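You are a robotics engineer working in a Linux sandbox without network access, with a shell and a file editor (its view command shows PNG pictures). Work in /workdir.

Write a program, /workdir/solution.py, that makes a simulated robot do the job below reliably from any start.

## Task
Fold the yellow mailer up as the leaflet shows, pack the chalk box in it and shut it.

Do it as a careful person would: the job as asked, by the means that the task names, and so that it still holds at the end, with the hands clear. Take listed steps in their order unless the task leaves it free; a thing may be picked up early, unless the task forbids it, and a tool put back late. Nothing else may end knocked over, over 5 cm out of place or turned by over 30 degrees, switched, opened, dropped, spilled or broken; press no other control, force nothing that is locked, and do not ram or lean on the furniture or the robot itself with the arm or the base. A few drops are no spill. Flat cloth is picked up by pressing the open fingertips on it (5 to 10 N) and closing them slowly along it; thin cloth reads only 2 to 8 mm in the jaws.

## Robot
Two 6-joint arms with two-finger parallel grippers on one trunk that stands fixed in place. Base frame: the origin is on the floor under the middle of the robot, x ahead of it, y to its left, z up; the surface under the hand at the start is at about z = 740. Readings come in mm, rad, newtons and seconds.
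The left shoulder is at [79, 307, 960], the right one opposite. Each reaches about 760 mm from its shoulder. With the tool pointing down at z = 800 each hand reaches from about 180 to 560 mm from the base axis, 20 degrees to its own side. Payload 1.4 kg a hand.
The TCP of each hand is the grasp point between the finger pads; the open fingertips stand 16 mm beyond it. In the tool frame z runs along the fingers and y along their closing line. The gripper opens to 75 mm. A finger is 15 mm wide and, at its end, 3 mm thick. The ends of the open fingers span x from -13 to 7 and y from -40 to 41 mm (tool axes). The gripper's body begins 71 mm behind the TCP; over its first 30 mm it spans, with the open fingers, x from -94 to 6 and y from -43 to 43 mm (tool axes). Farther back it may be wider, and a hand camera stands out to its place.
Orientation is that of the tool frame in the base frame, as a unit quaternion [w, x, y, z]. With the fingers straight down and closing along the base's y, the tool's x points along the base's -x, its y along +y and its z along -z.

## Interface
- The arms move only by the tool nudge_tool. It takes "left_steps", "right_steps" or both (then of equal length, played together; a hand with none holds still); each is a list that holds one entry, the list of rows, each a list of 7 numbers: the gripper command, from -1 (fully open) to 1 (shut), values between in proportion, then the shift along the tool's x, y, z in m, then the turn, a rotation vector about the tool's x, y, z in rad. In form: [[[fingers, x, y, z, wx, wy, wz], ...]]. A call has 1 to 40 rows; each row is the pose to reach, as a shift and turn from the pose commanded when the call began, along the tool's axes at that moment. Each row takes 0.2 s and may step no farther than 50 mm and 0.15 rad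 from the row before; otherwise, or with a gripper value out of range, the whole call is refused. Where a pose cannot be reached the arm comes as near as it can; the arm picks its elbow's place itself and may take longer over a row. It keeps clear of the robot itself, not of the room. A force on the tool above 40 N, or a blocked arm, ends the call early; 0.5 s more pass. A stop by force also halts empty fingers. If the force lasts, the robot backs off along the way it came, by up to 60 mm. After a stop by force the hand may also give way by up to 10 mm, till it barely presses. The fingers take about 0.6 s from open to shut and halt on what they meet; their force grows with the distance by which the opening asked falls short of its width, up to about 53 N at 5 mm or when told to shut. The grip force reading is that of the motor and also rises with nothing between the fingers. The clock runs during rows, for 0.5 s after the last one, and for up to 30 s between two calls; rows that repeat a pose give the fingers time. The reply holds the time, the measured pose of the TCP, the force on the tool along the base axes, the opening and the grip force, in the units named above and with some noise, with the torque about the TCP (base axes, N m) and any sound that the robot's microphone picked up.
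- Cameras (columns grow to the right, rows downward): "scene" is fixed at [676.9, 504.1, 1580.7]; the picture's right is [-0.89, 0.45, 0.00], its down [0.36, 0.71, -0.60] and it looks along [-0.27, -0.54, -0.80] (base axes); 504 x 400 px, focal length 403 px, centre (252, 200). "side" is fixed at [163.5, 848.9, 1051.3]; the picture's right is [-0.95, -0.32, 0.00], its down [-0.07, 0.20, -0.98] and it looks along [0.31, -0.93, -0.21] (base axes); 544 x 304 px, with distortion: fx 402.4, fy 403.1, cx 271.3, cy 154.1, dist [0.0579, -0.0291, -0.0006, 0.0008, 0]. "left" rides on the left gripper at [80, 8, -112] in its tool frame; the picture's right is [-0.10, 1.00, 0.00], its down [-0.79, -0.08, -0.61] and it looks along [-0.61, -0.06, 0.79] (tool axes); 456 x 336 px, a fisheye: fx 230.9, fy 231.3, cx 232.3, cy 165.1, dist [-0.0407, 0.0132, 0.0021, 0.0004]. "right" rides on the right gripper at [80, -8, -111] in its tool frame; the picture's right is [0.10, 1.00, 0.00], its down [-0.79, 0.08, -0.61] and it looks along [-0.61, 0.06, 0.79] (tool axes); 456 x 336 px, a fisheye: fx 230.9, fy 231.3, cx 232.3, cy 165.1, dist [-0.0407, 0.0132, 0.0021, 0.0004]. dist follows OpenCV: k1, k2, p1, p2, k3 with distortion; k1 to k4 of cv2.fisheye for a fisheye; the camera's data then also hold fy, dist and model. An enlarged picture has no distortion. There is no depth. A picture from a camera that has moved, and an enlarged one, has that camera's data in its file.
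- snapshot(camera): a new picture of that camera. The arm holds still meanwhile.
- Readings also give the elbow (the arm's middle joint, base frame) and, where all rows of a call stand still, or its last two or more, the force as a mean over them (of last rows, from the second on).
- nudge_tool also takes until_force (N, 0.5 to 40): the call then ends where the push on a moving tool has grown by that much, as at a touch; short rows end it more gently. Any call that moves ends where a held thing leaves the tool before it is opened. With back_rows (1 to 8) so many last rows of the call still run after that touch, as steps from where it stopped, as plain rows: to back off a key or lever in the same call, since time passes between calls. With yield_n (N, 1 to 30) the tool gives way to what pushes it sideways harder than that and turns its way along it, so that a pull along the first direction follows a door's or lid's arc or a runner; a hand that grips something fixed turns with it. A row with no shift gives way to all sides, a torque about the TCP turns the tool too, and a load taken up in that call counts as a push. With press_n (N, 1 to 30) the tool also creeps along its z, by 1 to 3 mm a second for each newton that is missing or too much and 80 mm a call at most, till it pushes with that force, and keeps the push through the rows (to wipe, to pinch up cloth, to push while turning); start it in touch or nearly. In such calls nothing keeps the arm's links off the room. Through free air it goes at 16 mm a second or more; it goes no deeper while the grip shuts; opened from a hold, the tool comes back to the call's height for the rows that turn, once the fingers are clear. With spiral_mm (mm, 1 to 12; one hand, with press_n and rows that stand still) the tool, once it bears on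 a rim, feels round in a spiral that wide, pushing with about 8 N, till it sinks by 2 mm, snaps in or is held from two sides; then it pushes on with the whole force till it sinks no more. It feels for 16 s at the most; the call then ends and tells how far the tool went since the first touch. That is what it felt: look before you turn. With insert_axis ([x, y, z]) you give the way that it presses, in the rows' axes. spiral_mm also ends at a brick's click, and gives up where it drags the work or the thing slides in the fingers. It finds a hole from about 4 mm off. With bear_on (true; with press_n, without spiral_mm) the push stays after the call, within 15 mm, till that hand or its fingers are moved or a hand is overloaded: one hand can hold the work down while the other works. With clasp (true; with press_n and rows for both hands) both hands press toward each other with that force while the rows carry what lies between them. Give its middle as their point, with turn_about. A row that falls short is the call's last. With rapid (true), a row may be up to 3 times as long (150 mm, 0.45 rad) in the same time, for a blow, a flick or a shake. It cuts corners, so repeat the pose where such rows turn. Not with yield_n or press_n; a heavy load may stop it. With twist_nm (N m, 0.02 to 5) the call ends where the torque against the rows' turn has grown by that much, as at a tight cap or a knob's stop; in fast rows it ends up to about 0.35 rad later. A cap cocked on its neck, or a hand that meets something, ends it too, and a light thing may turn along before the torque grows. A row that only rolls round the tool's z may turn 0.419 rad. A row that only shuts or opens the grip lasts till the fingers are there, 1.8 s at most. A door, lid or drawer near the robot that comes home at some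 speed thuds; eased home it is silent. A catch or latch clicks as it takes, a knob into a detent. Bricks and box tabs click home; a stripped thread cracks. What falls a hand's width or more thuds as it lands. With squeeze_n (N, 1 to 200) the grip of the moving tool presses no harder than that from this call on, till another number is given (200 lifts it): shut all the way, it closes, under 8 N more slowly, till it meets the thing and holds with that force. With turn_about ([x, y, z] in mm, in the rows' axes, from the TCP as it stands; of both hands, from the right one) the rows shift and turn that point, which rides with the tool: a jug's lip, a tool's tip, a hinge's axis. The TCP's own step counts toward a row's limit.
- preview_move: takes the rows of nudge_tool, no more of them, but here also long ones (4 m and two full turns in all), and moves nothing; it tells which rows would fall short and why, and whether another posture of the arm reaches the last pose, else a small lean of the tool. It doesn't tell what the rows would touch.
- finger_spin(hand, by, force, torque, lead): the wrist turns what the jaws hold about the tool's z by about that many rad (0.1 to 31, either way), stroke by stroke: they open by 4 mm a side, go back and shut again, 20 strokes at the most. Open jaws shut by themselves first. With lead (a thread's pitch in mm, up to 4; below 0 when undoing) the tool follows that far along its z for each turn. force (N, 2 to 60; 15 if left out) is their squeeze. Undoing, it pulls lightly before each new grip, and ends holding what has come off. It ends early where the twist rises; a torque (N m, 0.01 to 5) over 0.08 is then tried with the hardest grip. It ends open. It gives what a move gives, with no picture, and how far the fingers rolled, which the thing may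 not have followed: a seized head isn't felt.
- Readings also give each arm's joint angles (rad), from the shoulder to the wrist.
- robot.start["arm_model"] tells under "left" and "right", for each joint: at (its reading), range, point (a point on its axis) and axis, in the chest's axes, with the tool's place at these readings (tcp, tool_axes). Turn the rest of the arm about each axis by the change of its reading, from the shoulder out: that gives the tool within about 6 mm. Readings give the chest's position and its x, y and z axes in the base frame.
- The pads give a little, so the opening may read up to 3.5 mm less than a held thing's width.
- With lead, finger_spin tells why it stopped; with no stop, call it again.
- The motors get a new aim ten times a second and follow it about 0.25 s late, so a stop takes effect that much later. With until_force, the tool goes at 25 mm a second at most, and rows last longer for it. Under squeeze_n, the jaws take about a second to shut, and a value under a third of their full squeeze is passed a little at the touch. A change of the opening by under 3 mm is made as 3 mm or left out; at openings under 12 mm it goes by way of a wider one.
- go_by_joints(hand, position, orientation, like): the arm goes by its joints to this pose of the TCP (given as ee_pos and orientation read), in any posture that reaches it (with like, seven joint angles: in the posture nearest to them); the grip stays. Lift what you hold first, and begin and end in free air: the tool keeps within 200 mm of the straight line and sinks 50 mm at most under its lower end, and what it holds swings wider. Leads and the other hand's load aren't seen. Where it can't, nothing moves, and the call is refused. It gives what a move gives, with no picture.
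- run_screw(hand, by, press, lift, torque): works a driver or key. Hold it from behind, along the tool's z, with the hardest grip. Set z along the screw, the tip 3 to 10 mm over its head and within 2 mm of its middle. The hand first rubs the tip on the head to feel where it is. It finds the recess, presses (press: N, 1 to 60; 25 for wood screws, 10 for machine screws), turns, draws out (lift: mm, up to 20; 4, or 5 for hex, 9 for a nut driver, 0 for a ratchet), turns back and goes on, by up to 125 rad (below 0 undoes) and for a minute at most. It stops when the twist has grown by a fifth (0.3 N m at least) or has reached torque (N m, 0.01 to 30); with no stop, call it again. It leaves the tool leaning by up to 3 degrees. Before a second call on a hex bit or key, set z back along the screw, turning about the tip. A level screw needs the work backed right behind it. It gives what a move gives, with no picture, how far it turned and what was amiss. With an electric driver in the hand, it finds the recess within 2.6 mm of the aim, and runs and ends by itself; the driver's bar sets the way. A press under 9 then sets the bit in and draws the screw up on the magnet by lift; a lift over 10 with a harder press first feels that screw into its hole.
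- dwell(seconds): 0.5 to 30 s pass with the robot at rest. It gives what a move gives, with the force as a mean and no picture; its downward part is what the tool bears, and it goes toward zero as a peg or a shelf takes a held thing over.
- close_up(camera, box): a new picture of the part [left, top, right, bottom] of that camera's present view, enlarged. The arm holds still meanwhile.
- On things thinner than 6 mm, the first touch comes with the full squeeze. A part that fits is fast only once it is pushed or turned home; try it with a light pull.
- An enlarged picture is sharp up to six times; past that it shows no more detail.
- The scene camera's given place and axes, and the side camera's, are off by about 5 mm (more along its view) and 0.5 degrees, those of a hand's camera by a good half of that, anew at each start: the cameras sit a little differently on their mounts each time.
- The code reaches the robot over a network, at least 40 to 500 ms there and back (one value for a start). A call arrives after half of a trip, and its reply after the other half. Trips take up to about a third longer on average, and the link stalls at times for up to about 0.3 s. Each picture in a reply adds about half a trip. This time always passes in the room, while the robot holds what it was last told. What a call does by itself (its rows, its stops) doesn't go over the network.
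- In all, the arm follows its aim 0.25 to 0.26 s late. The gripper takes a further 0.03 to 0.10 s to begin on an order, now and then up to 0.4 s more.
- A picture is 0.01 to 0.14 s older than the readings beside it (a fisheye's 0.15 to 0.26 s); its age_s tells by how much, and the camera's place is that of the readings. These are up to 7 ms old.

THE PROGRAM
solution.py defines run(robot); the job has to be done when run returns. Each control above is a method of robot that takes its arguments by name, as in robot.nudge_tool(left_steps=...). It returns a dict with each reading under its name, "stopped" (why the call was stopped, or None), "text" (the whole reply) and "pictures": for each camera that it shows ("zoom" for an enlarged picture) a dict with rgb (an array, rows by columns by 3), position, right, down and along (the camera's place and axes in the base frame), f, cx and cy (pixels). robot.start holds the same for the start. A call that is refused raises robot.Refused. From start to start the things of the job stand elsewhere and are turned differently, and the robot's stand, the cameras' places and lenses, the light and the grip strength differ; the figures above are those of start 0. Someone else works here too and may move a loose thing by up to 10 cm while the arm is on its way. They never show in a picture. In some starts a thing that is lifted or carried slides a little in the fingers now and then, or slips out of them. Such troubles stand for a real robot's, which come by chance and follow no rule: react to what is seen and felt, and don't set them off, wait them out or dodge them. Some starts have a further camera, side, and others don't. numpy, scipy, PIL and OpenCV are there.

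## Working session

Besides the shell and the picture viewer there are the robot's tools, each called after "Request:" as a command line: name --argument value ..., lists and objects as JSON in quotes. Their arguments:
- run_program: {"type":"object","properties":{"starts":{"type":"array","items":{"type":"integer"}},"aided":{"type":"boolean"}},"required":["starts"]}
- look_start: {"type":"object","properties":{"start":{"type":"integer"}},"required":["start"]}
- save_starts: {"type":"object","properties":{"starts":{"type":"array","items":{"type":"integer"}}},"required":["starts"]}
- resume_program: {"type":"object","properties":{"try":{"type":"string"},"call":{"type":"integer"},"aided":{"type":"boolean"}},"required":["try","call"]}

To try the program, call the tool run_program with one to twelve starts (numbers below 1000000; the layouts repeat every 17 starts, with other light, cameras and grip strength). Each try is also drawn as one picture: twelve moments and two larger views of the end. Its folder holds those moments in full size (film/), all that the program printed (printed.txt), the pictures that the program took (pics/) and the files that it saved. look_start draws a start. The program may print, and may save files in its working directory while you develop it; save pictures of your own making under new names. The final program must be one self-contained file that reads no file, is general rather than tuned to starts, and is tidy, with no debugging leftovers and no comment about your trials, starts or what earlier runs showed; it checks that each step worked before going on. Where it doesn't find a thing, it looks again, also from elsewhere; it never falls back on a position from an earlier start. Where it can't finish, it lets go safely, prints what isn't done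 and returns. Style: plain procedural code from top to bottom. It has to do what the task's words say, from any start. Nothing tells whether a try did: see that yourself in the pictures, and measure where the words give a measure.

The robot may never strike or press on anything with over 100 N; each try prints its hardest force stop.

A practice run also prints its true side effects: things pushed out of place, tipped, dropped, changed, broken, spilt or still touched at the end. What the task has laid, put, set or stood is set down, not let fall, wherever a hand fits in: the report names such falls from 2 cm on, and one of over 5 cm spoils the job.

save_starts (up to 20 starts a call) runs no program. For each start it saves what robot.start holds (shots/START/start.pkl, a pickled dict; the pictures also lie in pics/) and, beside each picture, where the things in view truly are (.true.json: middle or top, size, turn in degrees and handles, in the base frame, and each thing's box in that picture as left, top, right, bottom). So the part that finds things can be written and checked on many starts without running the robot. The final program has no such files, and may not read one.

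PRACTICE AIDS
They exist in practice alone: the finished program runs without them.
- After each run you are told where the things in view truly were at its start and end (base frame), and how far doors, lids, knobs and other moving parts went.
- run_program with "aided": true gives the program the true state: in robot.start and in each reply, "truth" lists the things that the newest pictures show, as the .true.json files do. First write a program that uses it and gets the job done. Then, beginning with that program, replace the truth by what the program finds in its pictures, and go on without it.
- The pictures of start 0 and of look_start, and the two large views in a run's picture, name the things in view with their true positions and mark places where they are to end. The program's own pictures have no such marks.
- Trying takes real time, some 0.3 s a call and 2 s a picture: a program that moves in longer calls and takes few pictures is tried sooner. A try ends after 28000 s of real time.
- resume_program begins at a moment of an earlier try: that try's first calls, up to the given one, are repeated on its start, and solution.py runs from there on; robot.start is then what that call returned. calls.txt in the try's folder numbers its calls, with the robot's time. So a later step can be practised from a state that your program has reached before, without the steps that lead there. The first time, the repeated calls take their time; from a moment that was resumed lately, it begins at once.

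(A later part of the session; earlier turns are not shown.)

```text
truly, at the end (base frame, mm): yellow mailer middle [414.0, 22.0, 741.0], turned -91.0 degrees; chalk box middle [417.0, 1.0, 754.0], turned 88.0 degrees; yellow mailer left wall top middle [416.0, 115.0, 793.0], turned to 88.9 degrees (shut 90.0, open 0.0); yellow mailer left front ear middle [384.0, 116.0, 766.0], turned to 89.5 degrees (shut 90.0, open 0.0); yellow mailer left outer wall middle [416.0, 118.0, 767.0], turned to 89.5 degrees (shut 90.0, open 0.0); yellow mailer left inner wall middle [416.0, 113.0, 768.0], turned to 90.3 degrees (shut 90.0, open 0.0); yellow mailer left lid wing middle [414.0, 106.0, 772.0], turned to 100.0 degrees (shut 90.0, open 0.0); yellow mailer right wall top middle [412.0, -72.0, 793.0], turned to 89.4 degrees (shut 90.0, open 0.0); yellow mailer left back ear middle [447.0, 115.0, 765.0], turned to 89.5 degrees (shut 90.0, open 0.0); yellow mailer right front ear middle [380.0, -71.0, 766.0], turned to 89.5 degrees (shut 90.0, open 0.0); tennis ball middle [535.0, 476.0, 773.0], turned 71.0 degrees; yellow mailer right outer wall middle [412.0, -74.0, 767.0], turned to 89.5 degrees (shut 90.0, open 0.0); yellow mailer right inner wall middle [412.0, -69.0, 768.0], turned to 89.8 degrees (shut 90.0, open 0.0); yellow mailer right lid wing middle [411.0, -62.0, 772.0], turned to 101.0 degrees (shut 90.0, open 0.0); yellow mailer right back ear middle [443.0, -73.0, 765.0], turned to 89.5 degrees (shut 90.0, open 0.0); yellow mailer front wall middle [358.0, 23.0, 767.0], turned to 89.0 degrees (shut 90.0, open 0.0)
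truly, parts that move: yellow mailer left back ear turns from 90 (shut) to 0 (open) degrees: 0 at the start, -18.1 to 148.5 on the way, 89.5 at the end; yellow mailer left lid wing turns from 90 (shut) to 0 (open) degrees: 0 at the start, 0 to 172 on the way, 100 at the end; yellow mailer left inner wall turns from 90 (shut) to 0 (open) degrees: 0 at the start, -0.7 to 112.1 on the way, 90.3 at the end; yellow mailer left wall top turns from 90 (shut) to 0 (open) degrees: 0 at the start, -0.8 to 99.7 on the way, 88.9 at the end; yellow mailer left outer wall turns from 90 (shut) to 0 (open) degrees: -0 at the start, -0.2 to 90.8 on the way, 89.5 at the end; yellow mailer back wall turns from 90 (shut) to 0 (open) degrees: -0 at the start, -0.1 to 148.1 on the way, 91.4 at the end; yellow mailer lid turns from 90 (shut) to 0 (open) degrees: -0 at the start, -11.6 to 90.7 on the way, 90.7 at the end; yellow mailer left front ear turns from 90 (shut) to 0 (open) degrees: -0 at the start, -30.8 to 148 on the way, 89.5 at the end
The chalk box is packed and the mailer is shut.

start 32: the program ran to its end; ended at 1625 s after 615 calls; force stops 0; side effects: none; picture: runs/067_start32/film.png
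truly, at the start (base frame, mm): yellow mailer middle [295.0, 62.0, 741.0], turned -64.0 degrees; chalk box middle [242.0, -260.0, 752.0], turned 35.0 degrees; yellow mailer inside top [299.0, 64.0, 742.0], turned -64.0 degrees; yellow mailer back wall middle [369.0, 99.0, 741.0], turned to -0.0 degrees (shut 90.0, open 0.0); yellow mailer left back ear middle [315.0, 203.0, 741.0], turned to 0.0 degrees (shut 90.0, open 0.0); yellow mailer left outer wall middle [241.0, 171.0, 741.0], turned to -0.0 degrees (shut 90.0, open 0.0); yellow mailer left wall top middle [228.0, 197.0, 741.0], turned to 0.0 degrees (shut 90.0, open 0.0); yellow mailer front wall middle [222.0, 26.0, 741.0], turned to 0.0 degrees (shut 90.0, open 0.0); yellow mailer lid middle [441.0, 135.0, 741.0], turned to -0.0 degrees (shut 90.0, open 0.0); yellow mailer right front ear middle [275.0, -79.0, 741.0], turned to -0.0 degrees (shut 90.0, open 0.0); yellow mailer left inner wall middle [216.0, 222.0, 741.0], turned to 0.0 degrees (shut 90.0, open 0.0); yellow mailer left front ear middle [171.0, 132.0, 741.0], turned to -0.0 degrees (shut 90.0, open 0.0); yellow mailer left lid wing middle [395.0, 231.0, 741.0], turned to 0.0 degrees (shut 90.0, open 0.0); yellow mailer right inner wall middle [374.0, -97.0, 741.0], turned to 0.0 degrees (shut 90.0, open 0.0); yellow mailer right wall top middle [362.0, -73.0, 741.0], turned to 0.0 degrees (shut 90.0, open 0.0); yellow mailer right outer wall middle [349.0, -47.0, 741.0], turned to 0.0 degrees (shut 90.0, open 0.0)
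truly, at the end (base frame, mm): yellow mailer middle [396.0, 5.0, 741.0], turned -90.0 degrees; chalk box middle [396.0, -11.0, 754.0], turned 91.0 degrees; yellow mailer inside top [400.0, 5.0, 742.0], turned -90.0 degrees; yellow mailer left wall top middle [396.0, 99.0, 793.0], turned to 92.0 degrees (shut 90.0, open 0.0); yellow mailer right wall top middle [396.0, -89.0, 793.0], turned to 92.2 degrees (shut 90.0, open 0.0); yellow mailer left front ear middle [364.0, 99.0, 766.0], turned to 89.5 degrees (shut 90.0, open 0.0); yellow mailer right front ear middle [364.0, -89.0, 766.0], turned to 89.5 degrees (shut 90.0, open 0.0); yellow mailer left outer wall middle [396.0, 101.0, 767.0], turned to 89.5 degrees (shut 90.0, open 0.0); yellow mailer left inner wall middle [396.0, 96.0, 767.0], turned to 87.2 degrees (shut 90.0, open 0.0); yellow mailer left lid wing middle [395.0, 91.0, 772.0], turned to 93.7 degrees (shut 90.0, open 0.0); yellow mailer right outer wall middle [396.0, -91.0, 767.0], turned to 89.5 degrees (shut 90.0, open 0.0); yellow mailer right inner wall middle [396.0, -86.0, 767.0], turned to 87.0 degrees (shut 90.0, open 0.0); yellow mailer right lid wing middle [395.0, -81.0, 772.0], turned to 94.4 degrees (shut 90.0, open 0.0); yellow mailer left back ear middle [427.0, 99.0, 765.0], turned to 89.5 degrees (shut 90.0, open 0.0); yellow mailer right back ear middle [427.0, -89.0, 765.0], turned to 89.5 degrees (shut 90.0, open 0.0); tennis ball middle [558.0, 439.0, 773.0], turned 123.0 degrees
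truly, parts that move: yellow mailer back wall turns from 90 (shut) to 0 (open) degrees: -0 at the start, -0.2 to 147.4 on the way, 91.3 at the end; yellow mailer left back ear turns from 90 (shut) to 0 (open) degrees: 0 at the start, -14.6 to 145.7 on the way, 89.5 at the end; yellow mailer left outer wall turns from 90 (shut) to 0 (open) degrees: -0 at the start, -0.2 to 90.5 on the way, 89.5 at the end; yellow mailer left wall top turns from 90 (shut) to 0 (open) degrees: 0 at the start, -1.4 to 100.8 on the way, 92 at the end; yellow mailer front wall turns from 90 (shut) to 0 (open) degrees: 0 at the start, 0 to 152.7 on the way, 89.1 at the end; yellow mailer lid turns from 90 (shut) to 0 (open) degrees: -0 at the start, -12.2 to 90.9 on the way, 90.8 at the end; yellow mailer right front ear turns from 90 (shut) to 0 (open) degrees: -0 at the start, -43.6 to 148.3 on the way, 89.5 at the end; yellow mailer left inner wall turns from 90 (shut) to 0 (open) degrees: 0 at the start, -0.1 to 107.9 on the way, 87.2 at the end
The chalk box is packed and the mailer is shut.

start 33: the program ran to its end; ended at 1465 s after 688 calls; force stops 0; side effects: none; picture: runs/067_start33/film.png
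truly, at the start (base frame, mm): yellow mailer middle [341.0, 119.0, 741.0], turned -111.0 degrees; chalk box middle [399.0, -85.0, 753.0], turned -126.0 degrees; yellow mailer inside top [345.0, 118.0, 742.0], turned -111.0 degrees; yellow mailer front wall middle [265.0, 149.0, 741.0], turned to 0.0 degrees (shut 90.0, open 0.0); yellow mailer left front ear middle [309.0, 258.0, 741.0], turned to -0.0 degrees (shut 90.0, open 0.0); yellow mailer left outer wall middle [385.0, 233.0, 741.0], turned to 0.0 degrees (shut 90.0, open 0.0); yellow mailer right front ear middle [223.0, 39.0, 741.0], turned to -0.0 degrees (shut 90.0, open 0.0); yellow mailer back wall middle [417.0, 89.0, 741.0], turned to -0.0 degrees (shut 90.0, open 0.0); yellow mailer left wall top middle [396.0, 259.0, 741.0], turned to 0.0 degrees (shut 90.0, open 0.0); yellow mailer right outer wall middle [296.0, 6.0, 741.0], turned to 0.0 degrees (shut 90.0, open 0.0); yellow mailer left inner wall middle [406.0, 285.0, 741.0], turned to 0.0 degrees (shut 90.0, open 0.0); yellow mailer left back ear middle [459.0, 200.0, 741.0], turned to 0.0 degrees (shut 90.0, open 0.0); yellow mailer right wall top middle [286.0, -21.0, 741.0], turned to -0.0 degrees (shut 90.0, open 0.0); yellow mailer right back ear middle [373.0, -20.0, 741.0], turned to 0.0 degrees (shut 90.0, open 0.0); yellow mailer right inner wall middle [276.0, -47.0, 741.0], turned to -0.0 degrees (shut 90.0, open 0.0); yellow mailer lid middle [493.0, 60.0, 741.0], turned to 0.0 degrees (shut 90.0, open 0.0)
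truly, at the end (base frame, mm): yellow mailer middle [411.0, 9.0, 741.0], turned -90.0 degrees; chalk box middle [566.0, -100.0, 752.0], turned -91.0 degrees; yellow mailer inside top [415.0, 9.0, 742.0], turned -90.0 degrees; yellow mailer left wall top middle [412.0, 137.0, 785.0], turned to 33.1 degrees (shut 90.0, open 0.0); yellow mailer right inner wall middle [411.0, -167.0, 751.0], turned to 23.9 degrees (shut 90.0, open 0.0); yellow mailer left inner wall middle [412.0, 113.0, 795.0], turned to 75.5 degrees (shut 90.0, open 0.0); yellow mailer left lid wing middle [479.0, 115.0, 849.0], turned to 0.1 degrees (shut 90.0, open 0.0); yellow mailer left front ear middle [380.0, 103.0, 766.0], turned to 89.4 degrees (shut 90.0, open 0.0); yellow mailer left outer wall middle [412.0, 121.0, 762.0], turned to 52.1 degrees (shut 90.0, open 0.0); yellow mailer right lid wing middle [478.0, -98.0, 849.0], turned to 0.1 degrees (shut 90.0, open 0.0); yellow mailer right wall top middle [411.0, -141.0, 741.0], turned to -0.0 degrees (shut 90.0, open 0.0); tennis ball middle [500.0, 493.0, 773.0], turned 82.0 degrees; yellow mailer right front ear middle [379.0, -83.0, 766.0], turned to 93.5 degrees (shut 90.0, open 0.0); yellow mailer left back ear middle [446.0, 103.0, 768.0], turned to 87.2 degrees (shut 90.0, open 0.0); yellow mailer right outer wall middle [411.0, -113.0, 741.0], turned to 0.0 degrees (shut 90.0, open 0.0); yellow mailer right back ear middle [445.0, -86.0, 768.0], turned to 87.2 degrees (shut 90.0, open 0.0)
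truly, parts that move: yellow mailer front wall turns from 90 (shut) to 0 (open) degrees: 0 at the start, -0.4 to 162.1 on the way, 89.1 at the end; yellow mailer left front ear turns from 90 (shut) to 0 (open) degrees: -0 at the start, -75.4 to 155.1 on the way, 89.4 at the end; yellow mailer left outer wall turns from 90 (shut) to 0 (open) degrees: 0 at the start, -0.2 to 90.7 on the way, 52.1 at the end; yellow mailer right front ear turns from 90 (shut) to 0 (open) degrees: -0 at the start, -75.4 to 157.7 on the way, 93.5 at the end; yellow mailer back wall turns from 90 (shut) to 0 (open) degrees: -0 at the start, -0.1 to 145.4 on the way, 84.4 at the end; yellow mailer left wall top turns from 90 (shut) to 0 (open) degrees: 0 at the start, -0.7 to 59.4 on the way, 33.1 at the end; yellow mailer right outer wall turns from 90 (shut) to 0 (open) degrees: 0 at the start, -0.2 to 0.1 on the way, 0 at the end; yellow mailer left inner wall turns from 90 (shut) to 0 (open) degrees: 0 at the start, 0 to 126.4 on the way, 75.5 at the end
The job is not done: the left side wall is not locked

start 18: the program ran to its end; ended at 1587 s after 681 calls; force stops 0; side effects: none; picture: runs/067_start18/film.png
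truly, at the start (base frame, mm): yellow mailer middle [265.0, 226.0, 741.0], turned -117.0 degrees; chalk box middle [259.0, -53.0, 752.0], turned 126.0 degrees; yellow mailer inside top [269.0, 224.0, 742.0], turned -117.0 degrees; yellow mailer right back ear middle [283.0, 84.0, 741.0], turned to 0.0 degrees (shut 90.0, open 0.0); yellow mailer left front ear middle [247.0, 367.0, 741.0], turned to -0.0 degrees (shut 90.0, open 0.0); yellow mailer right wall top middle [196.0, 92.0, 741.0], turned to 0.0 degrees (shut 90.0, open 0.0); yellow mailer right inner wall middle [184.0, 67.0, 741.0], turned to 0.0 degrees (shut 90.0, open 0.0); yellow mailer left outer wall middle [321.0, 334.0, 741.0], turned to 0.0 degrees (shut 90.0, open 0.0); yellow mailer right outer wall middle [209.0, 117.0, 741.0], turned to 0.0 degrees (shut 90.0, open 0.0); yellow mailer left wall top middle [334.0, 359.0, 741.0], turned to 0.0 degrees (shut 90.0, open 0.0); yellow mailer right lid wing middle [363.0, 55.0, 741.0], turned to 0.0 degrees (shut 90.0, open 0.0); yellow mailer front wall middle [192.0, 263.0, 741.0], turned to 0.0 degrees (shut 90.0, open 0.0); yellow mailer left inner wall middle [347.0, 384.0, 741.0], turned to 0.0 degrees (shut 90.0, open 0.0); yellow mailer left back ear middle [391.0, 293.0, 741.0], turned to 0.0 degrees (shut 90.0, open 0.0); yellow mailer back wall middle [338.0, 188.0, 741.0], turned to -0.0 degrees (shut 90.0, open 0.0); yellow mailer right front ear middle [140.0, 158.0, 741.0], turned to -0.0 degrees (shut 90.0, open 0.0)
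truly, at the end (base frame, mm): yellow mailer middle [406.0, -29.0, 741.0], turned -93.0 degrees; chalk box middle [410.0, -44.0, 754.0], turned 88.0 degrees; yellow mailer inside top [410.0, -29.0, 742.0], turned -93.0 degrees; yellow mailer right wall top middle [401.0, -123.0, 793.0], turned to 88.7 degrees (shut 90.0, open 0.0); yellow mailer right outer wall middle [401.0, -125.0, 767.0], turned to 89.5 degrees (shut 90.0, open 0.0); yellow mailer right inner wall middle [401.0, -120.0, 768.0], turned to 90.5 degrees (shut 90.0, open 0.0); yellow mailer right lid wing middle [400.0, -114.0, 772.0], turned to 98.4 degrees (shut 90.0, open 0.0); yellow mailer right back ear middle [432.0, -124.0, 765.0], turned to 89.5 degrees (shut 90.0, open 0.0); yellow mailer left wall top middle [411.0, 64.0, 793.0], turned to 90.1 degrees (shut 90.0, open 0.0); yellow mailer left front ear middle [379.0, 66.0, 766.0], turned to 89.5 degrees (shut 90.0, open 0.0); tennis ball middle [499.0, 516.0, 773.0], turned 91.0 degrees; yellow mailer left outer wall middle [411.0, 67.0, 767.0], turned to 89.5 degrees (shut 90.0, open 0.0); yellow mailer left inner wall middle [411.0, 62.0, 767.0], turned to 89.1 degrees (shut 90.0, open 0.0); yellow mailer left lid wing middle [409.0, 56.0, 772.0], turned to 97.6 degrees (shut 90.0, open 0.0); yellow mailer left back ear middle [442.0, 63.0, 765.0], turned to 89.5 degrees (shut 90.0, open 0.0); yellow mailer lid middle [406.0, -29.0, 791.0], turned to 90.8 degrees (shut 90.0, open 0.0)
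truly, parts that move: yellow mailer right back ear turns from 90 (shut) to 0 (open) degrees: 0 at the start, -27.6 to 150.8 on the way, 89.5 at the end; yellow mailer left front ear turns from 90 (shut) to 0 (open) degrees: -0 at the start, -75 to 152.2 on the way, 89.5 at the end; yellow mailer right wall top turns from 90 (shut) to 0 (open) degrees: 0 at the start, -0.8 to 100.4 on the way, 88.7 at the end; yellow mailer right inner wall turns from 90 (shut) to 0 (open) degrees: 0 at the start, -0.9 to 108 on the way, 90.5 at the end; yellow mailer left outer wall turns from 90 (shut) to 0 (open) degrees: 0 at the start, -0.2 to 90.5 on the way, 89.5 at the end; yellow mailer right outer wall turns from 90 (shut) to 0 (open) degrees: 0 at the start, -0.2 to 90.5 on the way, 89.5 at the end; yellow mailer left wall top turns from 90 (shut) to 0 (open) degrees: 0 at the start, -0.4 to 100.5 on the way, 90.1 at the end; yellow mailer right lid wing turns from 90 (shut) to 0 (open) degrees: 0 at the start, 0 to 172.1 on the way, 98.4 at the end
The chalk box is packed and the mailer is shut.

start 19: the program ran to its end; ended at 1404 s after 596 calls; force stops 0; side effects: none; picture: runs/067_start19/film.png
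truly, at the start (base frame, mm): yellow mailer middle [349.0, 116.0, 741.0], turned -104.0 degrees; chalk box middle [374.0, -218.0, 752.0], turned -179.0 degrees; yellow mailer inside top [353.0, 115.0, 742.0], turned -104.0 degrees; yellow mailer right inner wall middle [305.0, -56.0, 741.0], turned to 0.0 degrees (shut 90.0, open 0.0); yellow mailer right wall top middle [312.0, -29.0, 741.0], turned to 0.0 degrees (shut 90.0, open 0.0); yellow mailer right outer wall middle [319.0, -2.0, 741.0], turned to 0.0 degrees (shut 90.0, open 0.0); yellow mailer right back ear middle [398.0, -18.0, 741.0], turned to 0.0 degrees (shut 90.0, open 0.0); yellow mailer right front ear middle [242.0, 22.0, 741.0], turned to -0.0 degrees (shut 90.0, open 0.0); yellow mailer left front ear middle [300.0, 250.0, 741.0], turned to -0.0 degrees (shut 90.0, open 0.0); yellow mailer left outer wall middle [379.0, 234.0, 741.0], turned to 0.0 degrees (shut 90.0, open 0.0); yellow mailer left wall top middle [386.0, 262.0, 741.0], turned to 0.0 degrees (shut 90.0, open 0.0); yellow mailer right lid wing middle [482.0, -28.0, 741.0], turned to 0.0 degrees (shut 90.0, open 0.0); yellow mailer left inner wall middle [393.0, 289.0, 741.0], turned to 0.0 degrees (shut 90.0, open 0.0); yellow mailer front wall middle [270.0, 136.0, 741.0], turned to 0.0 degrees (shut 90.0, open 0.0); yellow mailer left back ear middle [456.0, 210.0, 741.0], turned to 0.0 degrees (shut 90.0, open 0.0); yellow mailer back wall middle [428.0, 96.0, 741.0], turned to -0.0 degrees (shut 90.0, open 0.0)
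truly, at the end (base frame, mm): yellow mailer middle [420.0, 19.0, 741.0], turned -92.0 degrees; chalk box middle [422.0, 3.0, 754.0], turned -91.0 degrees; yellow mailer inside top [424.0, 19.0, 742.0], turned -92.0 degrees; yellow mailer left wall top middle [422.0, 113.0, 793.0], turned to 89.1 degrees (shut 90.0, open 0.0); yellow mailer left front ear middle [390.0, 114.0, 766.0], turned to 89.5 degrees (shut 90.0, open 0.0); yellow mailer left outer wall middle [422.0, 115.0, 767.0], turned to 89.5 degrees (shut 90.0, open 0.0); yellow mailer right wall top middle [417.0, -74.0, 793.0], turned to 88.4 degrees (shut 90.0, open 0.0); yellow mailer left inner wall middle [422.0, 110.0, 768.0], turned to 90.1 degrees (shut 90.0, open 0.0); yellow mailer left lid wing middle [421.0, 103.0, 772.0], turned to 101.2 degrees (shut 90.0, open 0.0); yellow mailer right outer wall middle [417.0, -77.0, 767.0], turned to 89.5 degrees (shut 90.0, open 0.0); yellow mailer left back ear middle [453.0, 112.0, 765.0], turned to 89.5 degrees (shut 90.0, open 0.0); yellow mailer right inner wall middle [417.0, -72.0, 768.0], turned to 90.8 degrees (shut 90.0, open 0.0); yellow mailer right lid wing middle [416.0, -64.0, 772.0], turned to 101.2 degrees (shut 90.0, open 0.0); yellow mailer right back ear middle [448.0, -75.0, 765.0], turned to 89.5 degrees (shut 90.0, open 0.0); tennis ball middle [570.0, 460.0, 773.0], turned 113.0 degrees; yellow mailer front wall middle [363.0, 21.0, 767.0], turned to 89.1 degrees (shut 90.0, open 0.0)
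truly, parts that move: yellow mailer right inner wall turns from 90 (shut) to 0 (open) degrees: 0 at the start, -0.5 to 106.5 on the way, 90.8 at the end; yellow mailer right wall top turns from 90 (shut) to 0 (open) degrees: 0 at the start, -1.4 to 93.5 on the way, 88.4 at the end; yellow mailer right outer wall turns from 90 (shut) to 0 (open) degrees: 0 at the start, -0.2 to 90.5 on the way, 89.5 at the end; yellow mailer right back ear turns from 90 (shut) to 0 (open) degrees: 0 at the start, -18.6 to 152.4 on the way, 89.5 at the end; yellow mailer right front ear turns from 90 (shut) to 0 (open) degrees: -0 at the start, -41.1 to 148.7 on the way, 89.5 at the end; yellow mailer left front ear turns from 90 (shut) to 0 (open) degrees: -0 at the start, -41.1 to 151.9 on the way, 89.5 at the end; yellow mailer left outer wall turns from 90 (shut) to 0 (open) degrees: 0 at the start, -0.3 to 90.7 on the way, 89.5 at the end; yellow mailer left wall top turns from 90 (shut) to 0 (open) degrees: 0 at the start, -1.7 to 103 on the way, 89.1 at the end
The chalk box is packed and the mailer is shut.

start 21: the program ran to its end; ended at 2232 s after 770 calls; force stops 1, the hardest at 40 N; side effects: none; picture: runs/067_start21/film.png
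truly, at the start (base frame, mm): yellow mailer middle [339.0, 160.0, 741.0], turned -64.0 degrees; chalk box middle [338.0, -98.0, 752.0], turned 33.0 degrees; yellow mailer inside top [342.0, 162.0, 742.0], turned -64.0 degrees; yellow mailer right front ear middle [317.0, 19.0, 741.0], turned to -0.0 degrees (shut 90.0, open 0.0); yellow mailer left outer wall middle [286.0, 270.0, 741.0], turned to 0.0 degrees (shut 90.0, open 0.0); yellow mailer back wall middle [413.0, 195.0, 741.0], turned to -0.0 degrees (shut 90.0, open 0.0); yellow mailer left back ear middle [360.0, 301.0, 741.0], turned to 0.0 degrees (shut 90.0, open 0.0); yellow mailer left wall top middle [273.0, 295.0, 741.0], turned to 0.0 degrees (shut 90.0, open 0.0); yellow mailer front wall middle [265.0, 124.0, 741.0], turned to 0.0 degrees (shut 90.0, open 0.0); yellow mailer left front ear middle [215.0, 231.0, 741.0], turned to -0.0 degrees (shut 90.0, open 0.0); yellow mailer left inner wall middle [261.0, 320.0, 741.0], turned to 0.0 degrees (shut 90.0, open 0.0); yellow mailer right wall top middle [404.0, 24.0, 741.0], turned to 0.0 degrees (shut 90.0, open 0.0); yellow mailer right outer wall middle [392.0, 50.0, 741.0], turned to 0.0 degrees (shut 90.0, open 0.0); yellow mailer right inner wall middle [416.0, -1.0, 741.0], turned to 0.0 degrees (shut 90.0, open 0.0); yellow mailer lid middle [485.0, 230.0, 741.0], turned to -0.0 degrees (shut 90.0, open 0.0); yellow mailer left lid wing middle [441.0, 328.0, 741.0], turned to 0.0 degrees (shut 90.0, open 0.0)
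truly, at the end (base frame, mm): yellow mailer middle [207.0, 85.0, 797.0], turned -68.0 degrees; chalk box middle [235.0, 53.0, 768.0], turned 113.0 degrees; yellow mailer inside top [208.0, 85.0, 793.0], turned -68.0 degrees; yellow mailer left front ear middle [194.0, 181.0, 828.0], turned to 89.5 degrees (shut 90.0, open 0.0); yellow mailer left wall top middle [220.0, 191.0, 797.0], turned to 90.1 degrees (shut 90.0, open 0.0); yellow mailer left lid wing middle [274.0, 208.0, 760.0], turned to 87.0 degrees (shut 90.0, open 0.0); yellow mailer left outer wall middle [195.0, 184.0, 797.0], turned to 89.5 degrees (shut 90.0, open 0.0); yellow mailer left inner wall middle [197.0, 179.0, 797.0], turned to 89.1 degrees (shut 90.0, open 0.0); yellow mailer front wall middle [231.0, 95.0, 853.0], turned to 90.1 degrees (shut 90.0, open 0.0); yellow mailer left back ear middle [194.0, 181.0, 765.0], turned to 89.5 degrees (shut 90.0, open 0.0); yellow mailer tuck flap middle [369.0, 151.0, 760.0], turned to 53.6 degrees (shut 90.0, open 0.0); yellow mailer lid middle [306.0, 126.0, 741.0], turned to 0.2 degrees (shut 90.0, open 0.0); yellow mailer back wall middle [231.0, 95.0, 741.0], turned to 90.0 degrees (shut 90.0, open 0.0); yellow mailer right front ear middle [265.0, 8.0, 828.0], turned to 89.5 degrees (shut 90.0, open 0.0); yellow mailer right lid wing middle [341.0, 46.0, 760.0], turned to 93.3 degrees (shut 90.0, open 0.0); yellow mailer right wall top middle [291.0, 18.0, 797.0], turned to 87.1 degrees (shut 90.0, open 0.0)
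truly, parts that move: yellow mailer right front ear turns from 90 (shut) to 0 (open) degrees: -0 at the start, -29.2 to 150.9 on the way, 89.5 at the end; yellow mailer left outer wall turns from 90 (shut) to 0 (open) degrees: 0 at the start, -0.2 to 90.6 on the way, 89.5 at the end; yellow mailer back wall turns from 90 (shut) to 0 (open) degrees: -0 at the start, -0.2 to 150.2 on the way, 90 at the end; yellow mailer left back ear turns from 90 (shut) to 0 (open) degrees: 0 at the start, -23.8 to 146.3 on the way, 89.5 at the end; yellow mailer left wall top turns from 90 (shut) to 0 (open) degrees: 0 at the start, -1.2 to 100 on the way, 90.1 at the end; yellow mailer front wall turns from 90 (shut) to 0 (open) degrees: 0 at the start, 0 to 150.1 on the way, 90.1 at the end; yellow mailer left front ear turns from 90 (shut) to 0 (open) degrees: -0 at the start, -29.2 to 150.6 on the way, 89.5 at the end; yellow mailer left inner wall turns from 90 (shut) to 0 (open) degrees: 0 at the start, 0 to 111.1 on the way, 89.1 at the end
The job is not done: the lid has not come down

start 28: the program ran to its end; ended at 1479 s after 594 calls; force stops 0; side effects: none; picture: runs/067_start28/film.png
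truly, at the start (base frame, mm): yellow mailer middle [333.0, 106.0, 741.0], turned -121.0 degrees; chalk box middle [355.0, -111.0, 752.0], turned 172.0 degrees; yellow mailer inside top [336.0, 104.0, 742.0], turned -121.0 degrees; yellow mailer right inner wall middle [241.0, -47.0, 741.0], turned to 0.0 degrees (shut 90.0, open 0.0); yellow mailer right wall top middle [256.0, -23.0, 741.0], turned to 0.0 degrees (shut 90.0, open 0.0); yellow mailer left front ear middle [324.0, 248.0, 741.0], turned to -0.0 degrees (shut 90.0, open 0.0); yellow mailer right outer wall middle [270.0, 1.0, 741.0], turned to 0.0 degrees (shut 90.0, open 0.0); yellow mailer left outer wall middle [395.0, 210.0, 741.0], turned to -0.0 degrees (shut 90.0, open 0.0); yellow mailer right back ear middle [341.0, -37.0, 741.0], turned to 0.0 degrees (shut 90.0, open 0.0); yellow mailer left wall top middle [410.0, 235.0, 741.0], turned to 0.0 degrees (shut 90.0, open 0.0); yellow mailer front wall middle [262.0, 148.0, 741.0], turned to 0.0 degrees (shut 90.0, open 0.0); yellow mailer left inner wall middle [424.0, 259.0, 741.0], turned to 0.0 degrees (shut 90.0, open 0.0); yellow mailer right front ear middle [203.0, 46.0, 741.0], turned to -0.0 degrees (shut 90.0, open 0.0); yellow mailer left back ear middle [462.0, 166.0, 741.0], turned to 0.0 degrees (shut 90.0, open 0.0); yellow mailer right lid wing middle [420.0, -71.0, 741.0], turned to 0.0 degrees (shut 90.0, open 0.0); yellow mailer back wall middle [403.0, 64.0, 741.0], turned to -0.0 degrees (shut 90.0, open 0.0)
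truly, at the end (base frame, mm): yellow mailer middle [394.0, 4.0, 741.0], turned -90.0 degrees; chalk box middle [397.0, -10.0, 754.0], turned -92.0 degrees; yellow mailer inside top [398.0, 4.0, 742.0], turned -90.0 degrees; yellow mailer left wall top middle [395.0, 98.0, 793.0], turned to 92.2 degrees (shut 90.0, open 0.0); yellow mailer right wall top middle [394.0, -90.0, 793.0], turned to 89.3 degrees (shut 90.0, open 0.0); yellow mailer left front ear middle [363.0, 97.0, 766.0], turned to 89.5 degrees (shut 90.0, open 0.0); yellow mailer left outer wall middle [395.0, 100.0, 767.0], turned to 89.5 degrees (shut 90.0, open 0.0); yellow mailer left inner wall middle [395.0, 95.0, 767.0], turned to 87.0 degrees (shut 90.0, open 0.0); yellow mailer left lid wing middle [393.0, 88.0, 772.0], turned to 101.1 degrees (shut 90.0, open 0.0); yellow mailer right outer wall middle [394.0, -92.0, 767.0], turned to 89.5 degrees (shut 90.0, open 0.0); yellow mailer right inner wall middle [394.0, -87.0, 768.0], turned to 89.9 degrees (shut 90.0, open 0.0); yellow mailer right lid wing middle [393.0, -80.0, 772.0], turned to 101.0 degrees (shut 90.0, open 0.0); tennis ball middle [541.0, 442.0, 773.0], turned 96.0 degrees; yellow mailer left back ear middle [426.0, 97.0, 765.0], turned to 89.5 degrees (shut 90.0, open 0.0); yellow mailer right back ear middle [425.0, -90.0, 765.0], turned to 89.5 degrees (shut 90.0, open 0.0); yellow mailer lid middle [394.0, 4.0, 791.0], turned to 90.8 degrees (shut 90.0, open 0.0)
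truly, parts that move: yellow mailer right inner wall turns from 90 (shut) to 0 (open) degrees: 0 at the start, -0.9 to 108.2 on the way, 89.9 at the end; yellow mailer right wall top turns from 90 (shut) to 0 (open) degrees: 0 at the start, -1.2 to 100.6 on the way, 89.3 at the end; yellow mailer left front ear turns from 90 (shut) to 0 (open) degrees: -0 at the start, -35.1 to 148.8 on the way, 89.5 at the end; yellow mailer right outer wall turns from 90 (shut) to 0 (open) degrees: 0 at the start, -0.2 to 90.5 on the way, 89.5 at the end; yellow mailer left outer wall turns from 90 (shut) to 0 (open) degrees: -0 at the start, -0.2 to 90.5 on the way, 89.5 at the end; yellow mailer right back ear turns from 90 (shut) to 0 (open) degrees: 0 at the start, -20.7 to 150 on the way, 89.5 at the end; yellow mailer left wall top turns from 90 (shut) to 0 (open) degrees: 0 at the start, -1.2 to 100.6 on the way, 92.2 at the end; yellow mailer front wall turns from 90 (shut) to 0 (open) degrees: 0 at the start, 0 to 151 on the way, 89.1 at the end
The chalk box is packed and the mailer is shut.

start 31: the program ran to its end; ended at 1541 s after 640 calls; force stops 1, the hardest at 40 N; side effects: none; picture: runs/067_start31/film.png
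truly, at the start (base frame, mm): yellow mailer middle [439.0, 271.0, 741.0], turned -111.0 degrees; chalk box middle [644.0, -101.0, 752.0], turned 151.0 degrees; yellow mailer inside top [443.0, 270.0, 742.0], turned -111.0 degrees; yellow mailer front wall middle [363.0, 300.0, 741.0], turned to 0.0 degrees (shut 90.0, open 0.0); yellow mailer right front ear middle [322.0, 189.0, 741.0], turned to -0.0 degrees (shut 90.0, open 0.0); yellow mailer left front ear middle [405.0, 410.0, 741.0], turned to -0.0 degrees (shut 90.0, open 0.0); yellow mailer right outer wall middle [396.0, 157.0, 741.0], turned to 0.0 degrees (shut 90.0, open 0.0); yellow mailer left outer wall middle [482.0, 386.0, 741.0], turned to 0.0 degrees (shut 90.0, open 0.0); yellow mailer right wall top middle [386.0, 131.0, 741.0], turned to 0.0 degrees (shut 90.0, open 0.0); yellow mailer back wall middle [516.0, 242.0, 741.0], turned to -0.0 degrees (shut 90.0, open 0.0); yellow mailer left wall top middle [492.0, 412.0, 741.0], turned to 0.0 degrees (shut 90.0, open 0.0); yellow mailer right inner wall middle [377.0, 105.0, 741.0], turned to 0.0 degrees (shut 90.0, open 0.0); yellow mailer right back ear middle [473.0, 133.0, 741.0], turned to 0.0 degrees (shut 90.0, open 0.0); yellow mailer left inner wall middle [502.0, 438.0, 741.0], turned to 0.0 degrees (shut 90.0, open 0.0); yellow mailer left back ear middle [556.0, 353.0, 741.0], turned to 0.0 degrees (shut 90.0, open 0.0); yellow mailer lid middle [592.0, 214.0, 741.0], turned to -0.0 degrees (shut 90.0, open 0.0)
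truly, at the end (base frame, mm): yellow mailer middle [430.0, 12.0, 741.0], turned -89.0 degrees; chalk box middle [427.0, -7.0, 754.0], turned -90.0 degrees; yellow mailer inside top [434.0, 12.0, 742.0], turned -89.0 degrees; yellow mailer left wall top middle [428.0, 106.0, 793.0], turned to 88.6 degrees (shut 90.0, open 0.0); yellow mailer left front ear middle [396.0, 105.0, 766.0], turned to 89.5 degrees (shut 90.0, open 0.0); yellow mailer right wall top middle [433.0, -82.0, 793.0], turned to 88.8 degrees (shut 90.0, open 0.0); yellow mailer left outer wall middle [428.0, 108.0, 767.0], turned to 89.5 degrees (shut 90.0, open 0.0); yellow mailer left inner wall middle [428.0, 103.0, 768.0], turned to 90.6 degrees (shut 90.0, open 0.0); yellow mailer left lid wing middle [427.0, 98.0, 772.0], turned to 94.2 degrees (shut 90.0, open 0.0); yellow mailer right front ear middle [401.0, -82.0, 766.0], turned to 89.5 degrees (shut 90.0, open 0.0); yellow mailer right outer wall middle [433.0, -84.0, 767.0], turned to 89.5 degrees (shut 90.0, open 0.0); yellow mailer left back ear middle [459.0, 107.0, 765.0], turned to 89.5 degrees (shut 90.0, open 0.0); yellow mailer right lid wing middle [431.0, -75.0, 772.0], turned to 92.0 degrees (shut 90.0, open 0.0); yellow mailer right inner wall middle [433.0, -79.0, 768.0], turned to 90.4 degrees (shut 90.0, open 0.0); yellow mailer right back ear middle [464.0, -81.0, 765.0], turned to 89.5 degrees (shut 90.0, open 0.0); yellow mailer lid middle [430.0, 12.0, 791.0], turned to 90.8 degrees (shut 90.0, open 0.0)
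truly, parts that move: yellow mailer front wall turns from 90 (shut) to 0 (open) degrees: 0 at the start, -0.1 to 148.7 on the way, 89.1 at the end; yellow mailer right front ear turns from 90 (shut) to 0 (open) degrees: -0 at the start, -27.7 to 151.9 on the way, 89.5 at the end; yellow mailer left front ear turns from 90 (shut) to 0 (open) degrees: -0 at the start, -27.7 to 145.3 on the way, 89.5 at the end; yellow mailer right outer wall turns from 90 (shut) to 0 (open) degrees: 0 at the start, -0.2 to 90.5 on the way, 89.5 at the end; yellow mailer left outer wall turns from 90 (shut) to 0 (open) degrees: 0 at the start, -0.2 to 90.5 on the way, 89.5 at the end; yellow mailer right wall top turns from 90 (shut) to 0 (open) degrees: 0 at the start, -0.8 to 100.3 on the way, 88.8 at the end; yellow mailer back wall turns from 90 (shut) to 0 (open) degrees: -0 at the start, -0.2 to 147.4 on the way, 91.4 at the end; yellow mailer left wall top turns from 90 (shut) to 0 (open) degrees: 0 at the start, -0.9 to 99.8 on the way, 88.6 at the end
The chalk box is packed and the mailer is shut.

start 26: the program ran to its end; ended at 1451 s after 625 calls; force stops 0; side effects: none; picture: runs/067_start26/film.png
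truly, at the start (base frame, mm): yellow mailer middle [311.0, 85.0, 741.0], turned -86.0 degrees; chalk box middle [305.0, -177.0, 752.0], turned -25.0 degrees; yellow mailer inside top [315.0, 85.0, 742.0], turned -86.0 degrees; yellow mailer right inner wall middle [325.0, -93.0, 741.0], turned to 0.0 degrees (shut 90.0, open 0.0); yellow mailer left back ear middle [382.0, 209.0, 741.0], turned to 0.0 degrees (shut 90.0, open 0.0); yellow mailer right wall top middle [323.0, -65.0, 741.0], turned to 0.0 degrees (shut 90.0, open 0.0); yellow mailer right outer wall middle [321.0, -37.0, 741.0], turned to 0.0 degrees (shut 90.0, open 0.0); yellow mailer left wall top middle [299.0, 235.0, 741.0], turned to 0.0 degrees (shut 90.0, open 0.0); yellow mailer left outer wall middle [302.0, 206.0, 741.0], turned to 0.0 degrees (shut 90.0, open 0.0); yellow mailer left inner wall middle [297.0, 262.0, 741.0], turned to 0.0 degrees (shut 90.0, open 0.0); yellow mailer left lid wing middle [467.0, 204.0, 741.0], turned to 0.0 degrees (shut 90.0, open 0.0); yellow mailer right front ear middle [240.0, -39.0, 741.0], turned to -0.0 degrees (shut 90.0, open 0.0); yellow mailer right back ear middle [400.0, -26.0, 741.0], turned to 0.0 degrees (shut 90.0, open 0.0); yellow mailer back wall middle [393.0, 91.0, 741.0], turned to -0.0 degrees (shut 90.0, open 0.0); yellow mailer left front ear middle [222.0, 196.0, 741.0], turned to -0.0 degrees (shut 90.0, open 0.0); yellow mailer lid middle [474.0, 97.0, 741.0], turned to -0.0 degrees (shut 90.0, open 0.0)
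truly, at the end (base frame, mm): yellow mailer middle [399.0, 7.0, 741.0], turned -88.0 degrees; chalk box middle [403.0, -10.0, 754.0], turned 91.0 degrees; yellow mailer inside top [403.0, 7.0, 742.0], turned -88.0 degrees; tennis ball middle [475.0, 411.0, 773.0], turned 74.0 degrees; yellow mailer left wall top middle [396.0, 101.0, 793.0], turned to 94.1 degrees (shut 90.0, open 0.0); yellow mailer right wall top middle [402.0, -87.0, 793.0], turned to 95.9 degrees (shut 90.0, open 0.0); yellow mailer left front ear middle [364.0, 99.0, 766.0], turned to 89.5 degrees (shut 90.0, open 0.0); yellow mailer right front ear middle [370.0, -88.0, 766.0], turned to 89.5 degrees (shut 90.0, open 0.0); yellow mailer left outer wall middle [396.0, 103.0, 767.0], turned to 89.5 degrees (shut 90.0, open 0.0); yellow mailer left lid wing middle [395.0, 93.0, 772.0], turned to 92.2 degrees (shut 90.0, open 0.0); yellow mailer left inner wall middle [396.0, 98.0, 767.0], turned to 85.1 degrees (shut 90.0, open 0.0); yellow mailer right outer wall middle [402.0, -89.0, 767.0], turned to 89.5 degrees (shut 90.0, open 0.0); yellow mailer right lid wing middle [401.0, -80.0, 772.0], turned to 92.5 degrees (shut 90.0, open 0.0); yellow mailer right inner wall middle [402.0, -84.0, 767.0], turned to 83.3 degrees (shut 90.0, open 0.0); yellow mailer left back ear middle [427.0, 101.0, 765.0], turned to 89.5 degrees (shut 90.0, open 0.0); yellow mailer right back ear middle [433.0, -86.0, 765.0], turned to 89.5 degrees (shut 90.0, open 0.0)
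truly, parts that move: yellow mailer right inner wall turns from 90 (shut) to 0 (open) degrees: 0 at the start, -1 to 105.8 on the way, 83.3 at the end; yellow mailer left back ear turns from 90 (shut) to 0 (open) degrees: 0 at the start, -23.6 to 146.8 on the way, 89.5 at the end; yellow mailer right wall top turns from 90 (shut) to 0 (open) degrees: 0 at the start, -1.5 to 100.3 on the way, 95.9 at the end; yellow mailer right outer wall turns from 90 (shut) to 0 (open) degrees: 0 at the start, -0.2 to 90.5 on the way, 89.5 at the end; yellow mailer left wall top turns from 90 (shut) to 0 (open) degrees: 0 at the start, -1.5 to 102.7 on the way, 94.1 at the end; yellow mailer left outer wall turns from 90 (shut) to 0 (open) degrees: 0 at the start, -0.2 to 90.5 on the way, 89.5 at the end; yellow mailer left inner wall turns from 90 (shut) to 0 (open) degrees: 0 at the start, -0.4 to 102.3 on the way, 85.1 at the end; yellow mailer left lid wing turns from 90 (shut) to 0 (open) degrees: 0 at the start, 0 to 172.1 on the way, 92.2 at the end
The chalk box is packed and the mailer is shut.

start 37: the program ran to its end; ended at 1549 s after 601 calls; force stops 0; side effects: none; picture: runs/067_start37/film.png
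truly, at the start (base frame, mm): yellow mailer middle [247.0, 77.0, 741.0], turned -91.0 degrees; chalk box middle [404.0, -200.0, 752.0], turned 35.0 degrees; yellow mailer inside top [251.0, 76.0, 742.0], turned -91.0 degrees; yellow mailer left back ear middle [331.0, 192.0, 741.0], turned to 0.0 degrees (shut 90.0, open 0.0); yellow mailer left lid wing middle [415.0, 179.0, 741.0], turned to 0.0 degrees (shut 90.0, open 0.0); yellow mailer left outer wall middle [251.0, 199.0, 741.0], turned to 0.0 degrees (shut 90.0, open 0.0); yellow mailer left wall top middle [251.0, 227.0, 741.0], turned to 0.0 degrees (shut 90.0, open 0.0); yellow mailer left inner wall middle [252.0, 255.0, 741.0], turned to 0.0 degrees (shut 90.0, open 0.0); yellow mailer back wall middle [330.0, 74.0, 741.0], turned to -0.0 degrees (shut 90.0, open 0.0); yellow mailer lid middle [410.0, 72.0, 741.0], turned to -0.0 degrees (shut 90.0, open 0.0); yellow mailer left front ear middle [170.0, 196.0, 741.0], turned to -0.0 degrees (shut 90.0, open 0.0); yellow mailer tuck flap middle [488.0, 70.0, 741.0], turned to -0.0 degrees (shut 90.0, open 0.0); yellow mailer front wall middle [166.0, 79.0, 741.0], turned to 0.0 degrees (shut 90.0, open 0.0); tennis ball middle [486.0, 395.0, 773.0], turned 95.0 degrees; yellow mailer right lid wing middle [410.0, -34.0, 741.0], turned to 0.0 degrees (shut 90.0, open 0.0); yellow mailer right back ear middle [325.0, -43.0, 741.0], turned to 0.0 degrees (shut 90.0, open 0.0)
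truly, at the end (base frame, mm): yellow mailer middle [407.0, -1.0, 741.0], turned -90.0 degrees; chalk box middle [411.0, -15.0, 754.0], turned 91.0 degrees; yellow mailer inside top [411.0, -1.0, 742.0], turned -90.0 degrees; tennis ball middle [486.0, 395.0, 773.0], turned 95.0 degrees; yellow mailer left wall top middle [406.0, 93.0, 793.0], turned to 89.1 degrees (shut 90.0, open 0.0); yellow mailer right wall top middle [408.0, -95.0, 793.0], turned to 90.6 degrees (shut 90.0, open 0.0); yellow mailer left front ear middle [375.0, 92.0, 766.0], turned to 89.5 degrees (shut 90.0, open 0.0); yellow mailer left outer wall middle [406.0, 95.0, 767.0], turned to 89.5 degrees (shut 90.0, open 0.0); yellow mailer left inner wall middle [406.0, 90.0, 768.0], turned to 90.1 degrees (shut 90.0, open 0.0); yellow mailer right outer wall middle [408.0, -97.0, 767.0], turned to 89.5 degrees (shut 90.0, open 0.0); yellow mailer left lid wing middle [405.0, 83.0, 772.0], turned to 101.4 degrees (shut 90.0, open 0.0); yellow mailer right inner wall middle [408.0, -92.0, 767.0], turned to 88.6 degrees (shut 90.0, open 0.0); yellow mailer right lid wing middle [406.0, -85.0, 772.0], turned to 101.5 degrees (shut 90.0, open 0.0); yellow mailer left back ear middle [437.0, 93.0, 765.0], turned to 89.5 degrees (shut 90.0, open 0.0); yellow mailer right back ear middle [439.0, -94.0, 765.0], turned to 89.5 degrees (shut 90.0, open 0.0); yellow mailer lid middle [407.0, -1.0, 791.0], turned to 90.9 degrees (shut 90.0, open 0.0)
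truly, parts that move: yellow mailer left back ear turns from 90 (shut) to 0 (open) degrees: 0 at the start, -23.5 to 151.8 on the way, 89.5 at the end; yellow mailer left lid wing turns from 90 (shut) to 0 (open) degrees: 0 at the start, 0 to 172 on the way, 101.4 at the end; yellow mailer left outer wall turns from 90 (shut) to 0 (open) degrees: 0 at the start, -0.2 to 91.5 on the way, 89.5 at the end; yellow mailer left wall top turns from 90 (shut) to 0 (open) degrees: 0 at the start, -1.1 to 99.1 on the way, 89.1 at the end; yellow mailer left inner wall turns from 90 (shut) to 0 (open) degrees: 0 at the start, -0.8 to 106.8 on the way, 90.1 at the end; yellow mailer back wall turns from 90 (shut) to 0 (open) degrees: -0 at the start, -0.2 to 149.9 on the way, 91.3 at the end; yellow mailer lid turns from 90 (shut) to 0 (open) degrees: -0 at the start, -9.5 to 90.9 on the way, 90.9 at the end; yellow mailer left front ear turns from 90 (shut) to 0 (open) degrees: -0 at the start, -26.9 to 146.9 on the way, 89.5 at the end
The chalk box is packed and the mailer is shut.
```

```bash
cd /workdir; grep -H -E "SETBACK|LEAN|STOP|KEY (left|right)" runs/067_start*/log.txt | grep -v -E "left the" | sed 's/runs.067_start//; s/.log.txt//' | cut -c1-135 | awk -F: '{c[$1]++; if(c[$1]<=7) print}'; grep -h END runs/067_start*/log.txt | tr '\n' ' '
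```

```text
18:393 SETBACK the edge of the front panel has not come up | L[151 84 159] F[0 -1 0] | R[-15 68 161] F[-1 -1 0]
18:476 SETBACK the edge of the flap panel has not come up | L[149 88 160] F[0 -1 0] | R[-16 67 162] F[0 -1 1]
18:746 SETBACK the back wall is not upright | L[76 76 252] F[1 0 0] | R[-90 53 250] F[1 0 -1]
18:1421 SETBACK the wings are not square to the lid | L[-77 103 245] F[0 0 0] | R[-74 -63 243] F[-1 0 -1]
21:STOP stopped in row 4 (left hand): the force on the tool passed its limit at 40 N (the readings are from after the 
21:444 SETBACK the arm was stopped: stopped in row 4 (left hand): the force on the tool passed its limit at 40 N (the readings are from
21:546 SETBACK the edge of the flap panel has not come up | L[150 82 159] F[0 -1 0] | R[-16 66 162] F[-1 1 0]
21:597 SETBACK the edge of the flap panel has not come up | L[149 82 159] F[0 -1 0] | R[-17 64 163] F[0 0 0]
21:KEY right hand row 14 (row 14: the arm would meet the robot's body; short by 10.0 mm and 0.035 rad)
21:1358 SETBACK the right side wall is not locked | L[-70 74 250] F[2 0 0] | R[-59 -94 252] F[0 0 1]
21:KEY right hand row 14 (row 14: the arm would meet the robot's body; short by 9.0 mm and 0.035 rad)
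26:403 SETBACK the edge of the front panel has not come up | L[157 76 159] F[0 -1 0] | R[-7 68 161] F[0 0 1]
27:435 SETBACK the edge of the front panel has not come up | L[157 73 161] F[1 -2 1] | R[-8 65 162] F[-1 1 0]
27:483 SETBACK the edge of the front panel has not come up | L[160 75 160] F[0 -2 1] | R[-7 68 160] F[0 0 0]
27:659 SETBACK the front wall is not upright | L[174 77 171] F[-1 -1 1] | R[7 68 171] F[0 -1 -1]
27:1226 SETBACK the left side wall is not locked | L[-47 50 249] F[-1 1 -1] | R[-48 -120 247] F[-2 1 -1]
27:1318 SETBACK the left side wall is not locked | L[-58 48 249] F[-1 -1 -2] | R[-56 -115 252] F[0 0 -1]
27:1411 SETBACK the left side wall is not locked | L[-61 48 252] F[1 -1 0] | R[-63 -119 250] F[0 1 -1]
27:1502 SETBACK the left side wall is not locked | L[-61 49 250] F[-1 0 -1] | R[-60 -118 252] F[0 1 -1]
30:442 SETBACK the edge of the flap panel has not come up | L[152 77 158] F[0 0 0] | R[-14 68 158] F[1 -1 2]
31:STOP stopped in row 4 (left hand): the force on the tool passed its limit at 40 N (the readings are from after the 
31:300 SETBACK the arm was stopped: stopped in row 4 (left hand): the force on the tool passed its limit at 40 N (the readings are from
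31:483 SETBACK the edge of the front panel has not come up | L[232 82 94] F[0 -1 0] | R[-15 66 161] F[0 1 0]
32:KEY right hand row 5 (row 5: the arm would meet the robot's body; short by 5.0 mm and 0.0 rad)
32:506 SETBACK the edge of the flap panel has not come up | L[150 79 159] F[0 -2 0] | R[-14 69 162] F[0 0 0]
33:397 SETBACK the edge of the front panel has not come up | L[161 72 158] F[1 -1 0] | R[-7 67 161] F[1 -1 1]
33:562 SETBACK the front wall is not upright | L[178 72 174] F[0 -1 0] | R[8 68 174] F[0 0 -1]
33:1104 SETBACK the left side wall is not locked | L[-51 49 247] F[-1 -1 -1] | R[-50 -116 251] F[2 1 0]
33:1194 SETBACK the left side wall is not locked | L[-60 49 250] F[3 -2 1] | R[-59 -114 249] F[0 0 -1]
33:1284 SETBACK the left side wall is not locked | L[-59 49 251] F[2 0 1] | R[-60 -118 251] F[1 1 0]
33:1368 SETBACK the left side wall is not locked | L[-60 50 249] F[-1 0 0] | R[-59 -118 248] F[0 1 -1]
33:1451 SETBACK the left side wall is not locked | L[-60 46 252] F[0 0 0] | R[-61 -118 247] F[0 1 -1]
END t 1587 real 3753 END t 1404 real 3412 END t 2230 real 5520 END t 1451 real 3642 END t 1609 real 3873 END t 1479 real 3552 END t 1514 real 3591 END t 1541 real 3617 END t 1624 real 3772 END t 1465 real 3741 END t 1416 real 3632 END t 1549 real 3566 
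```

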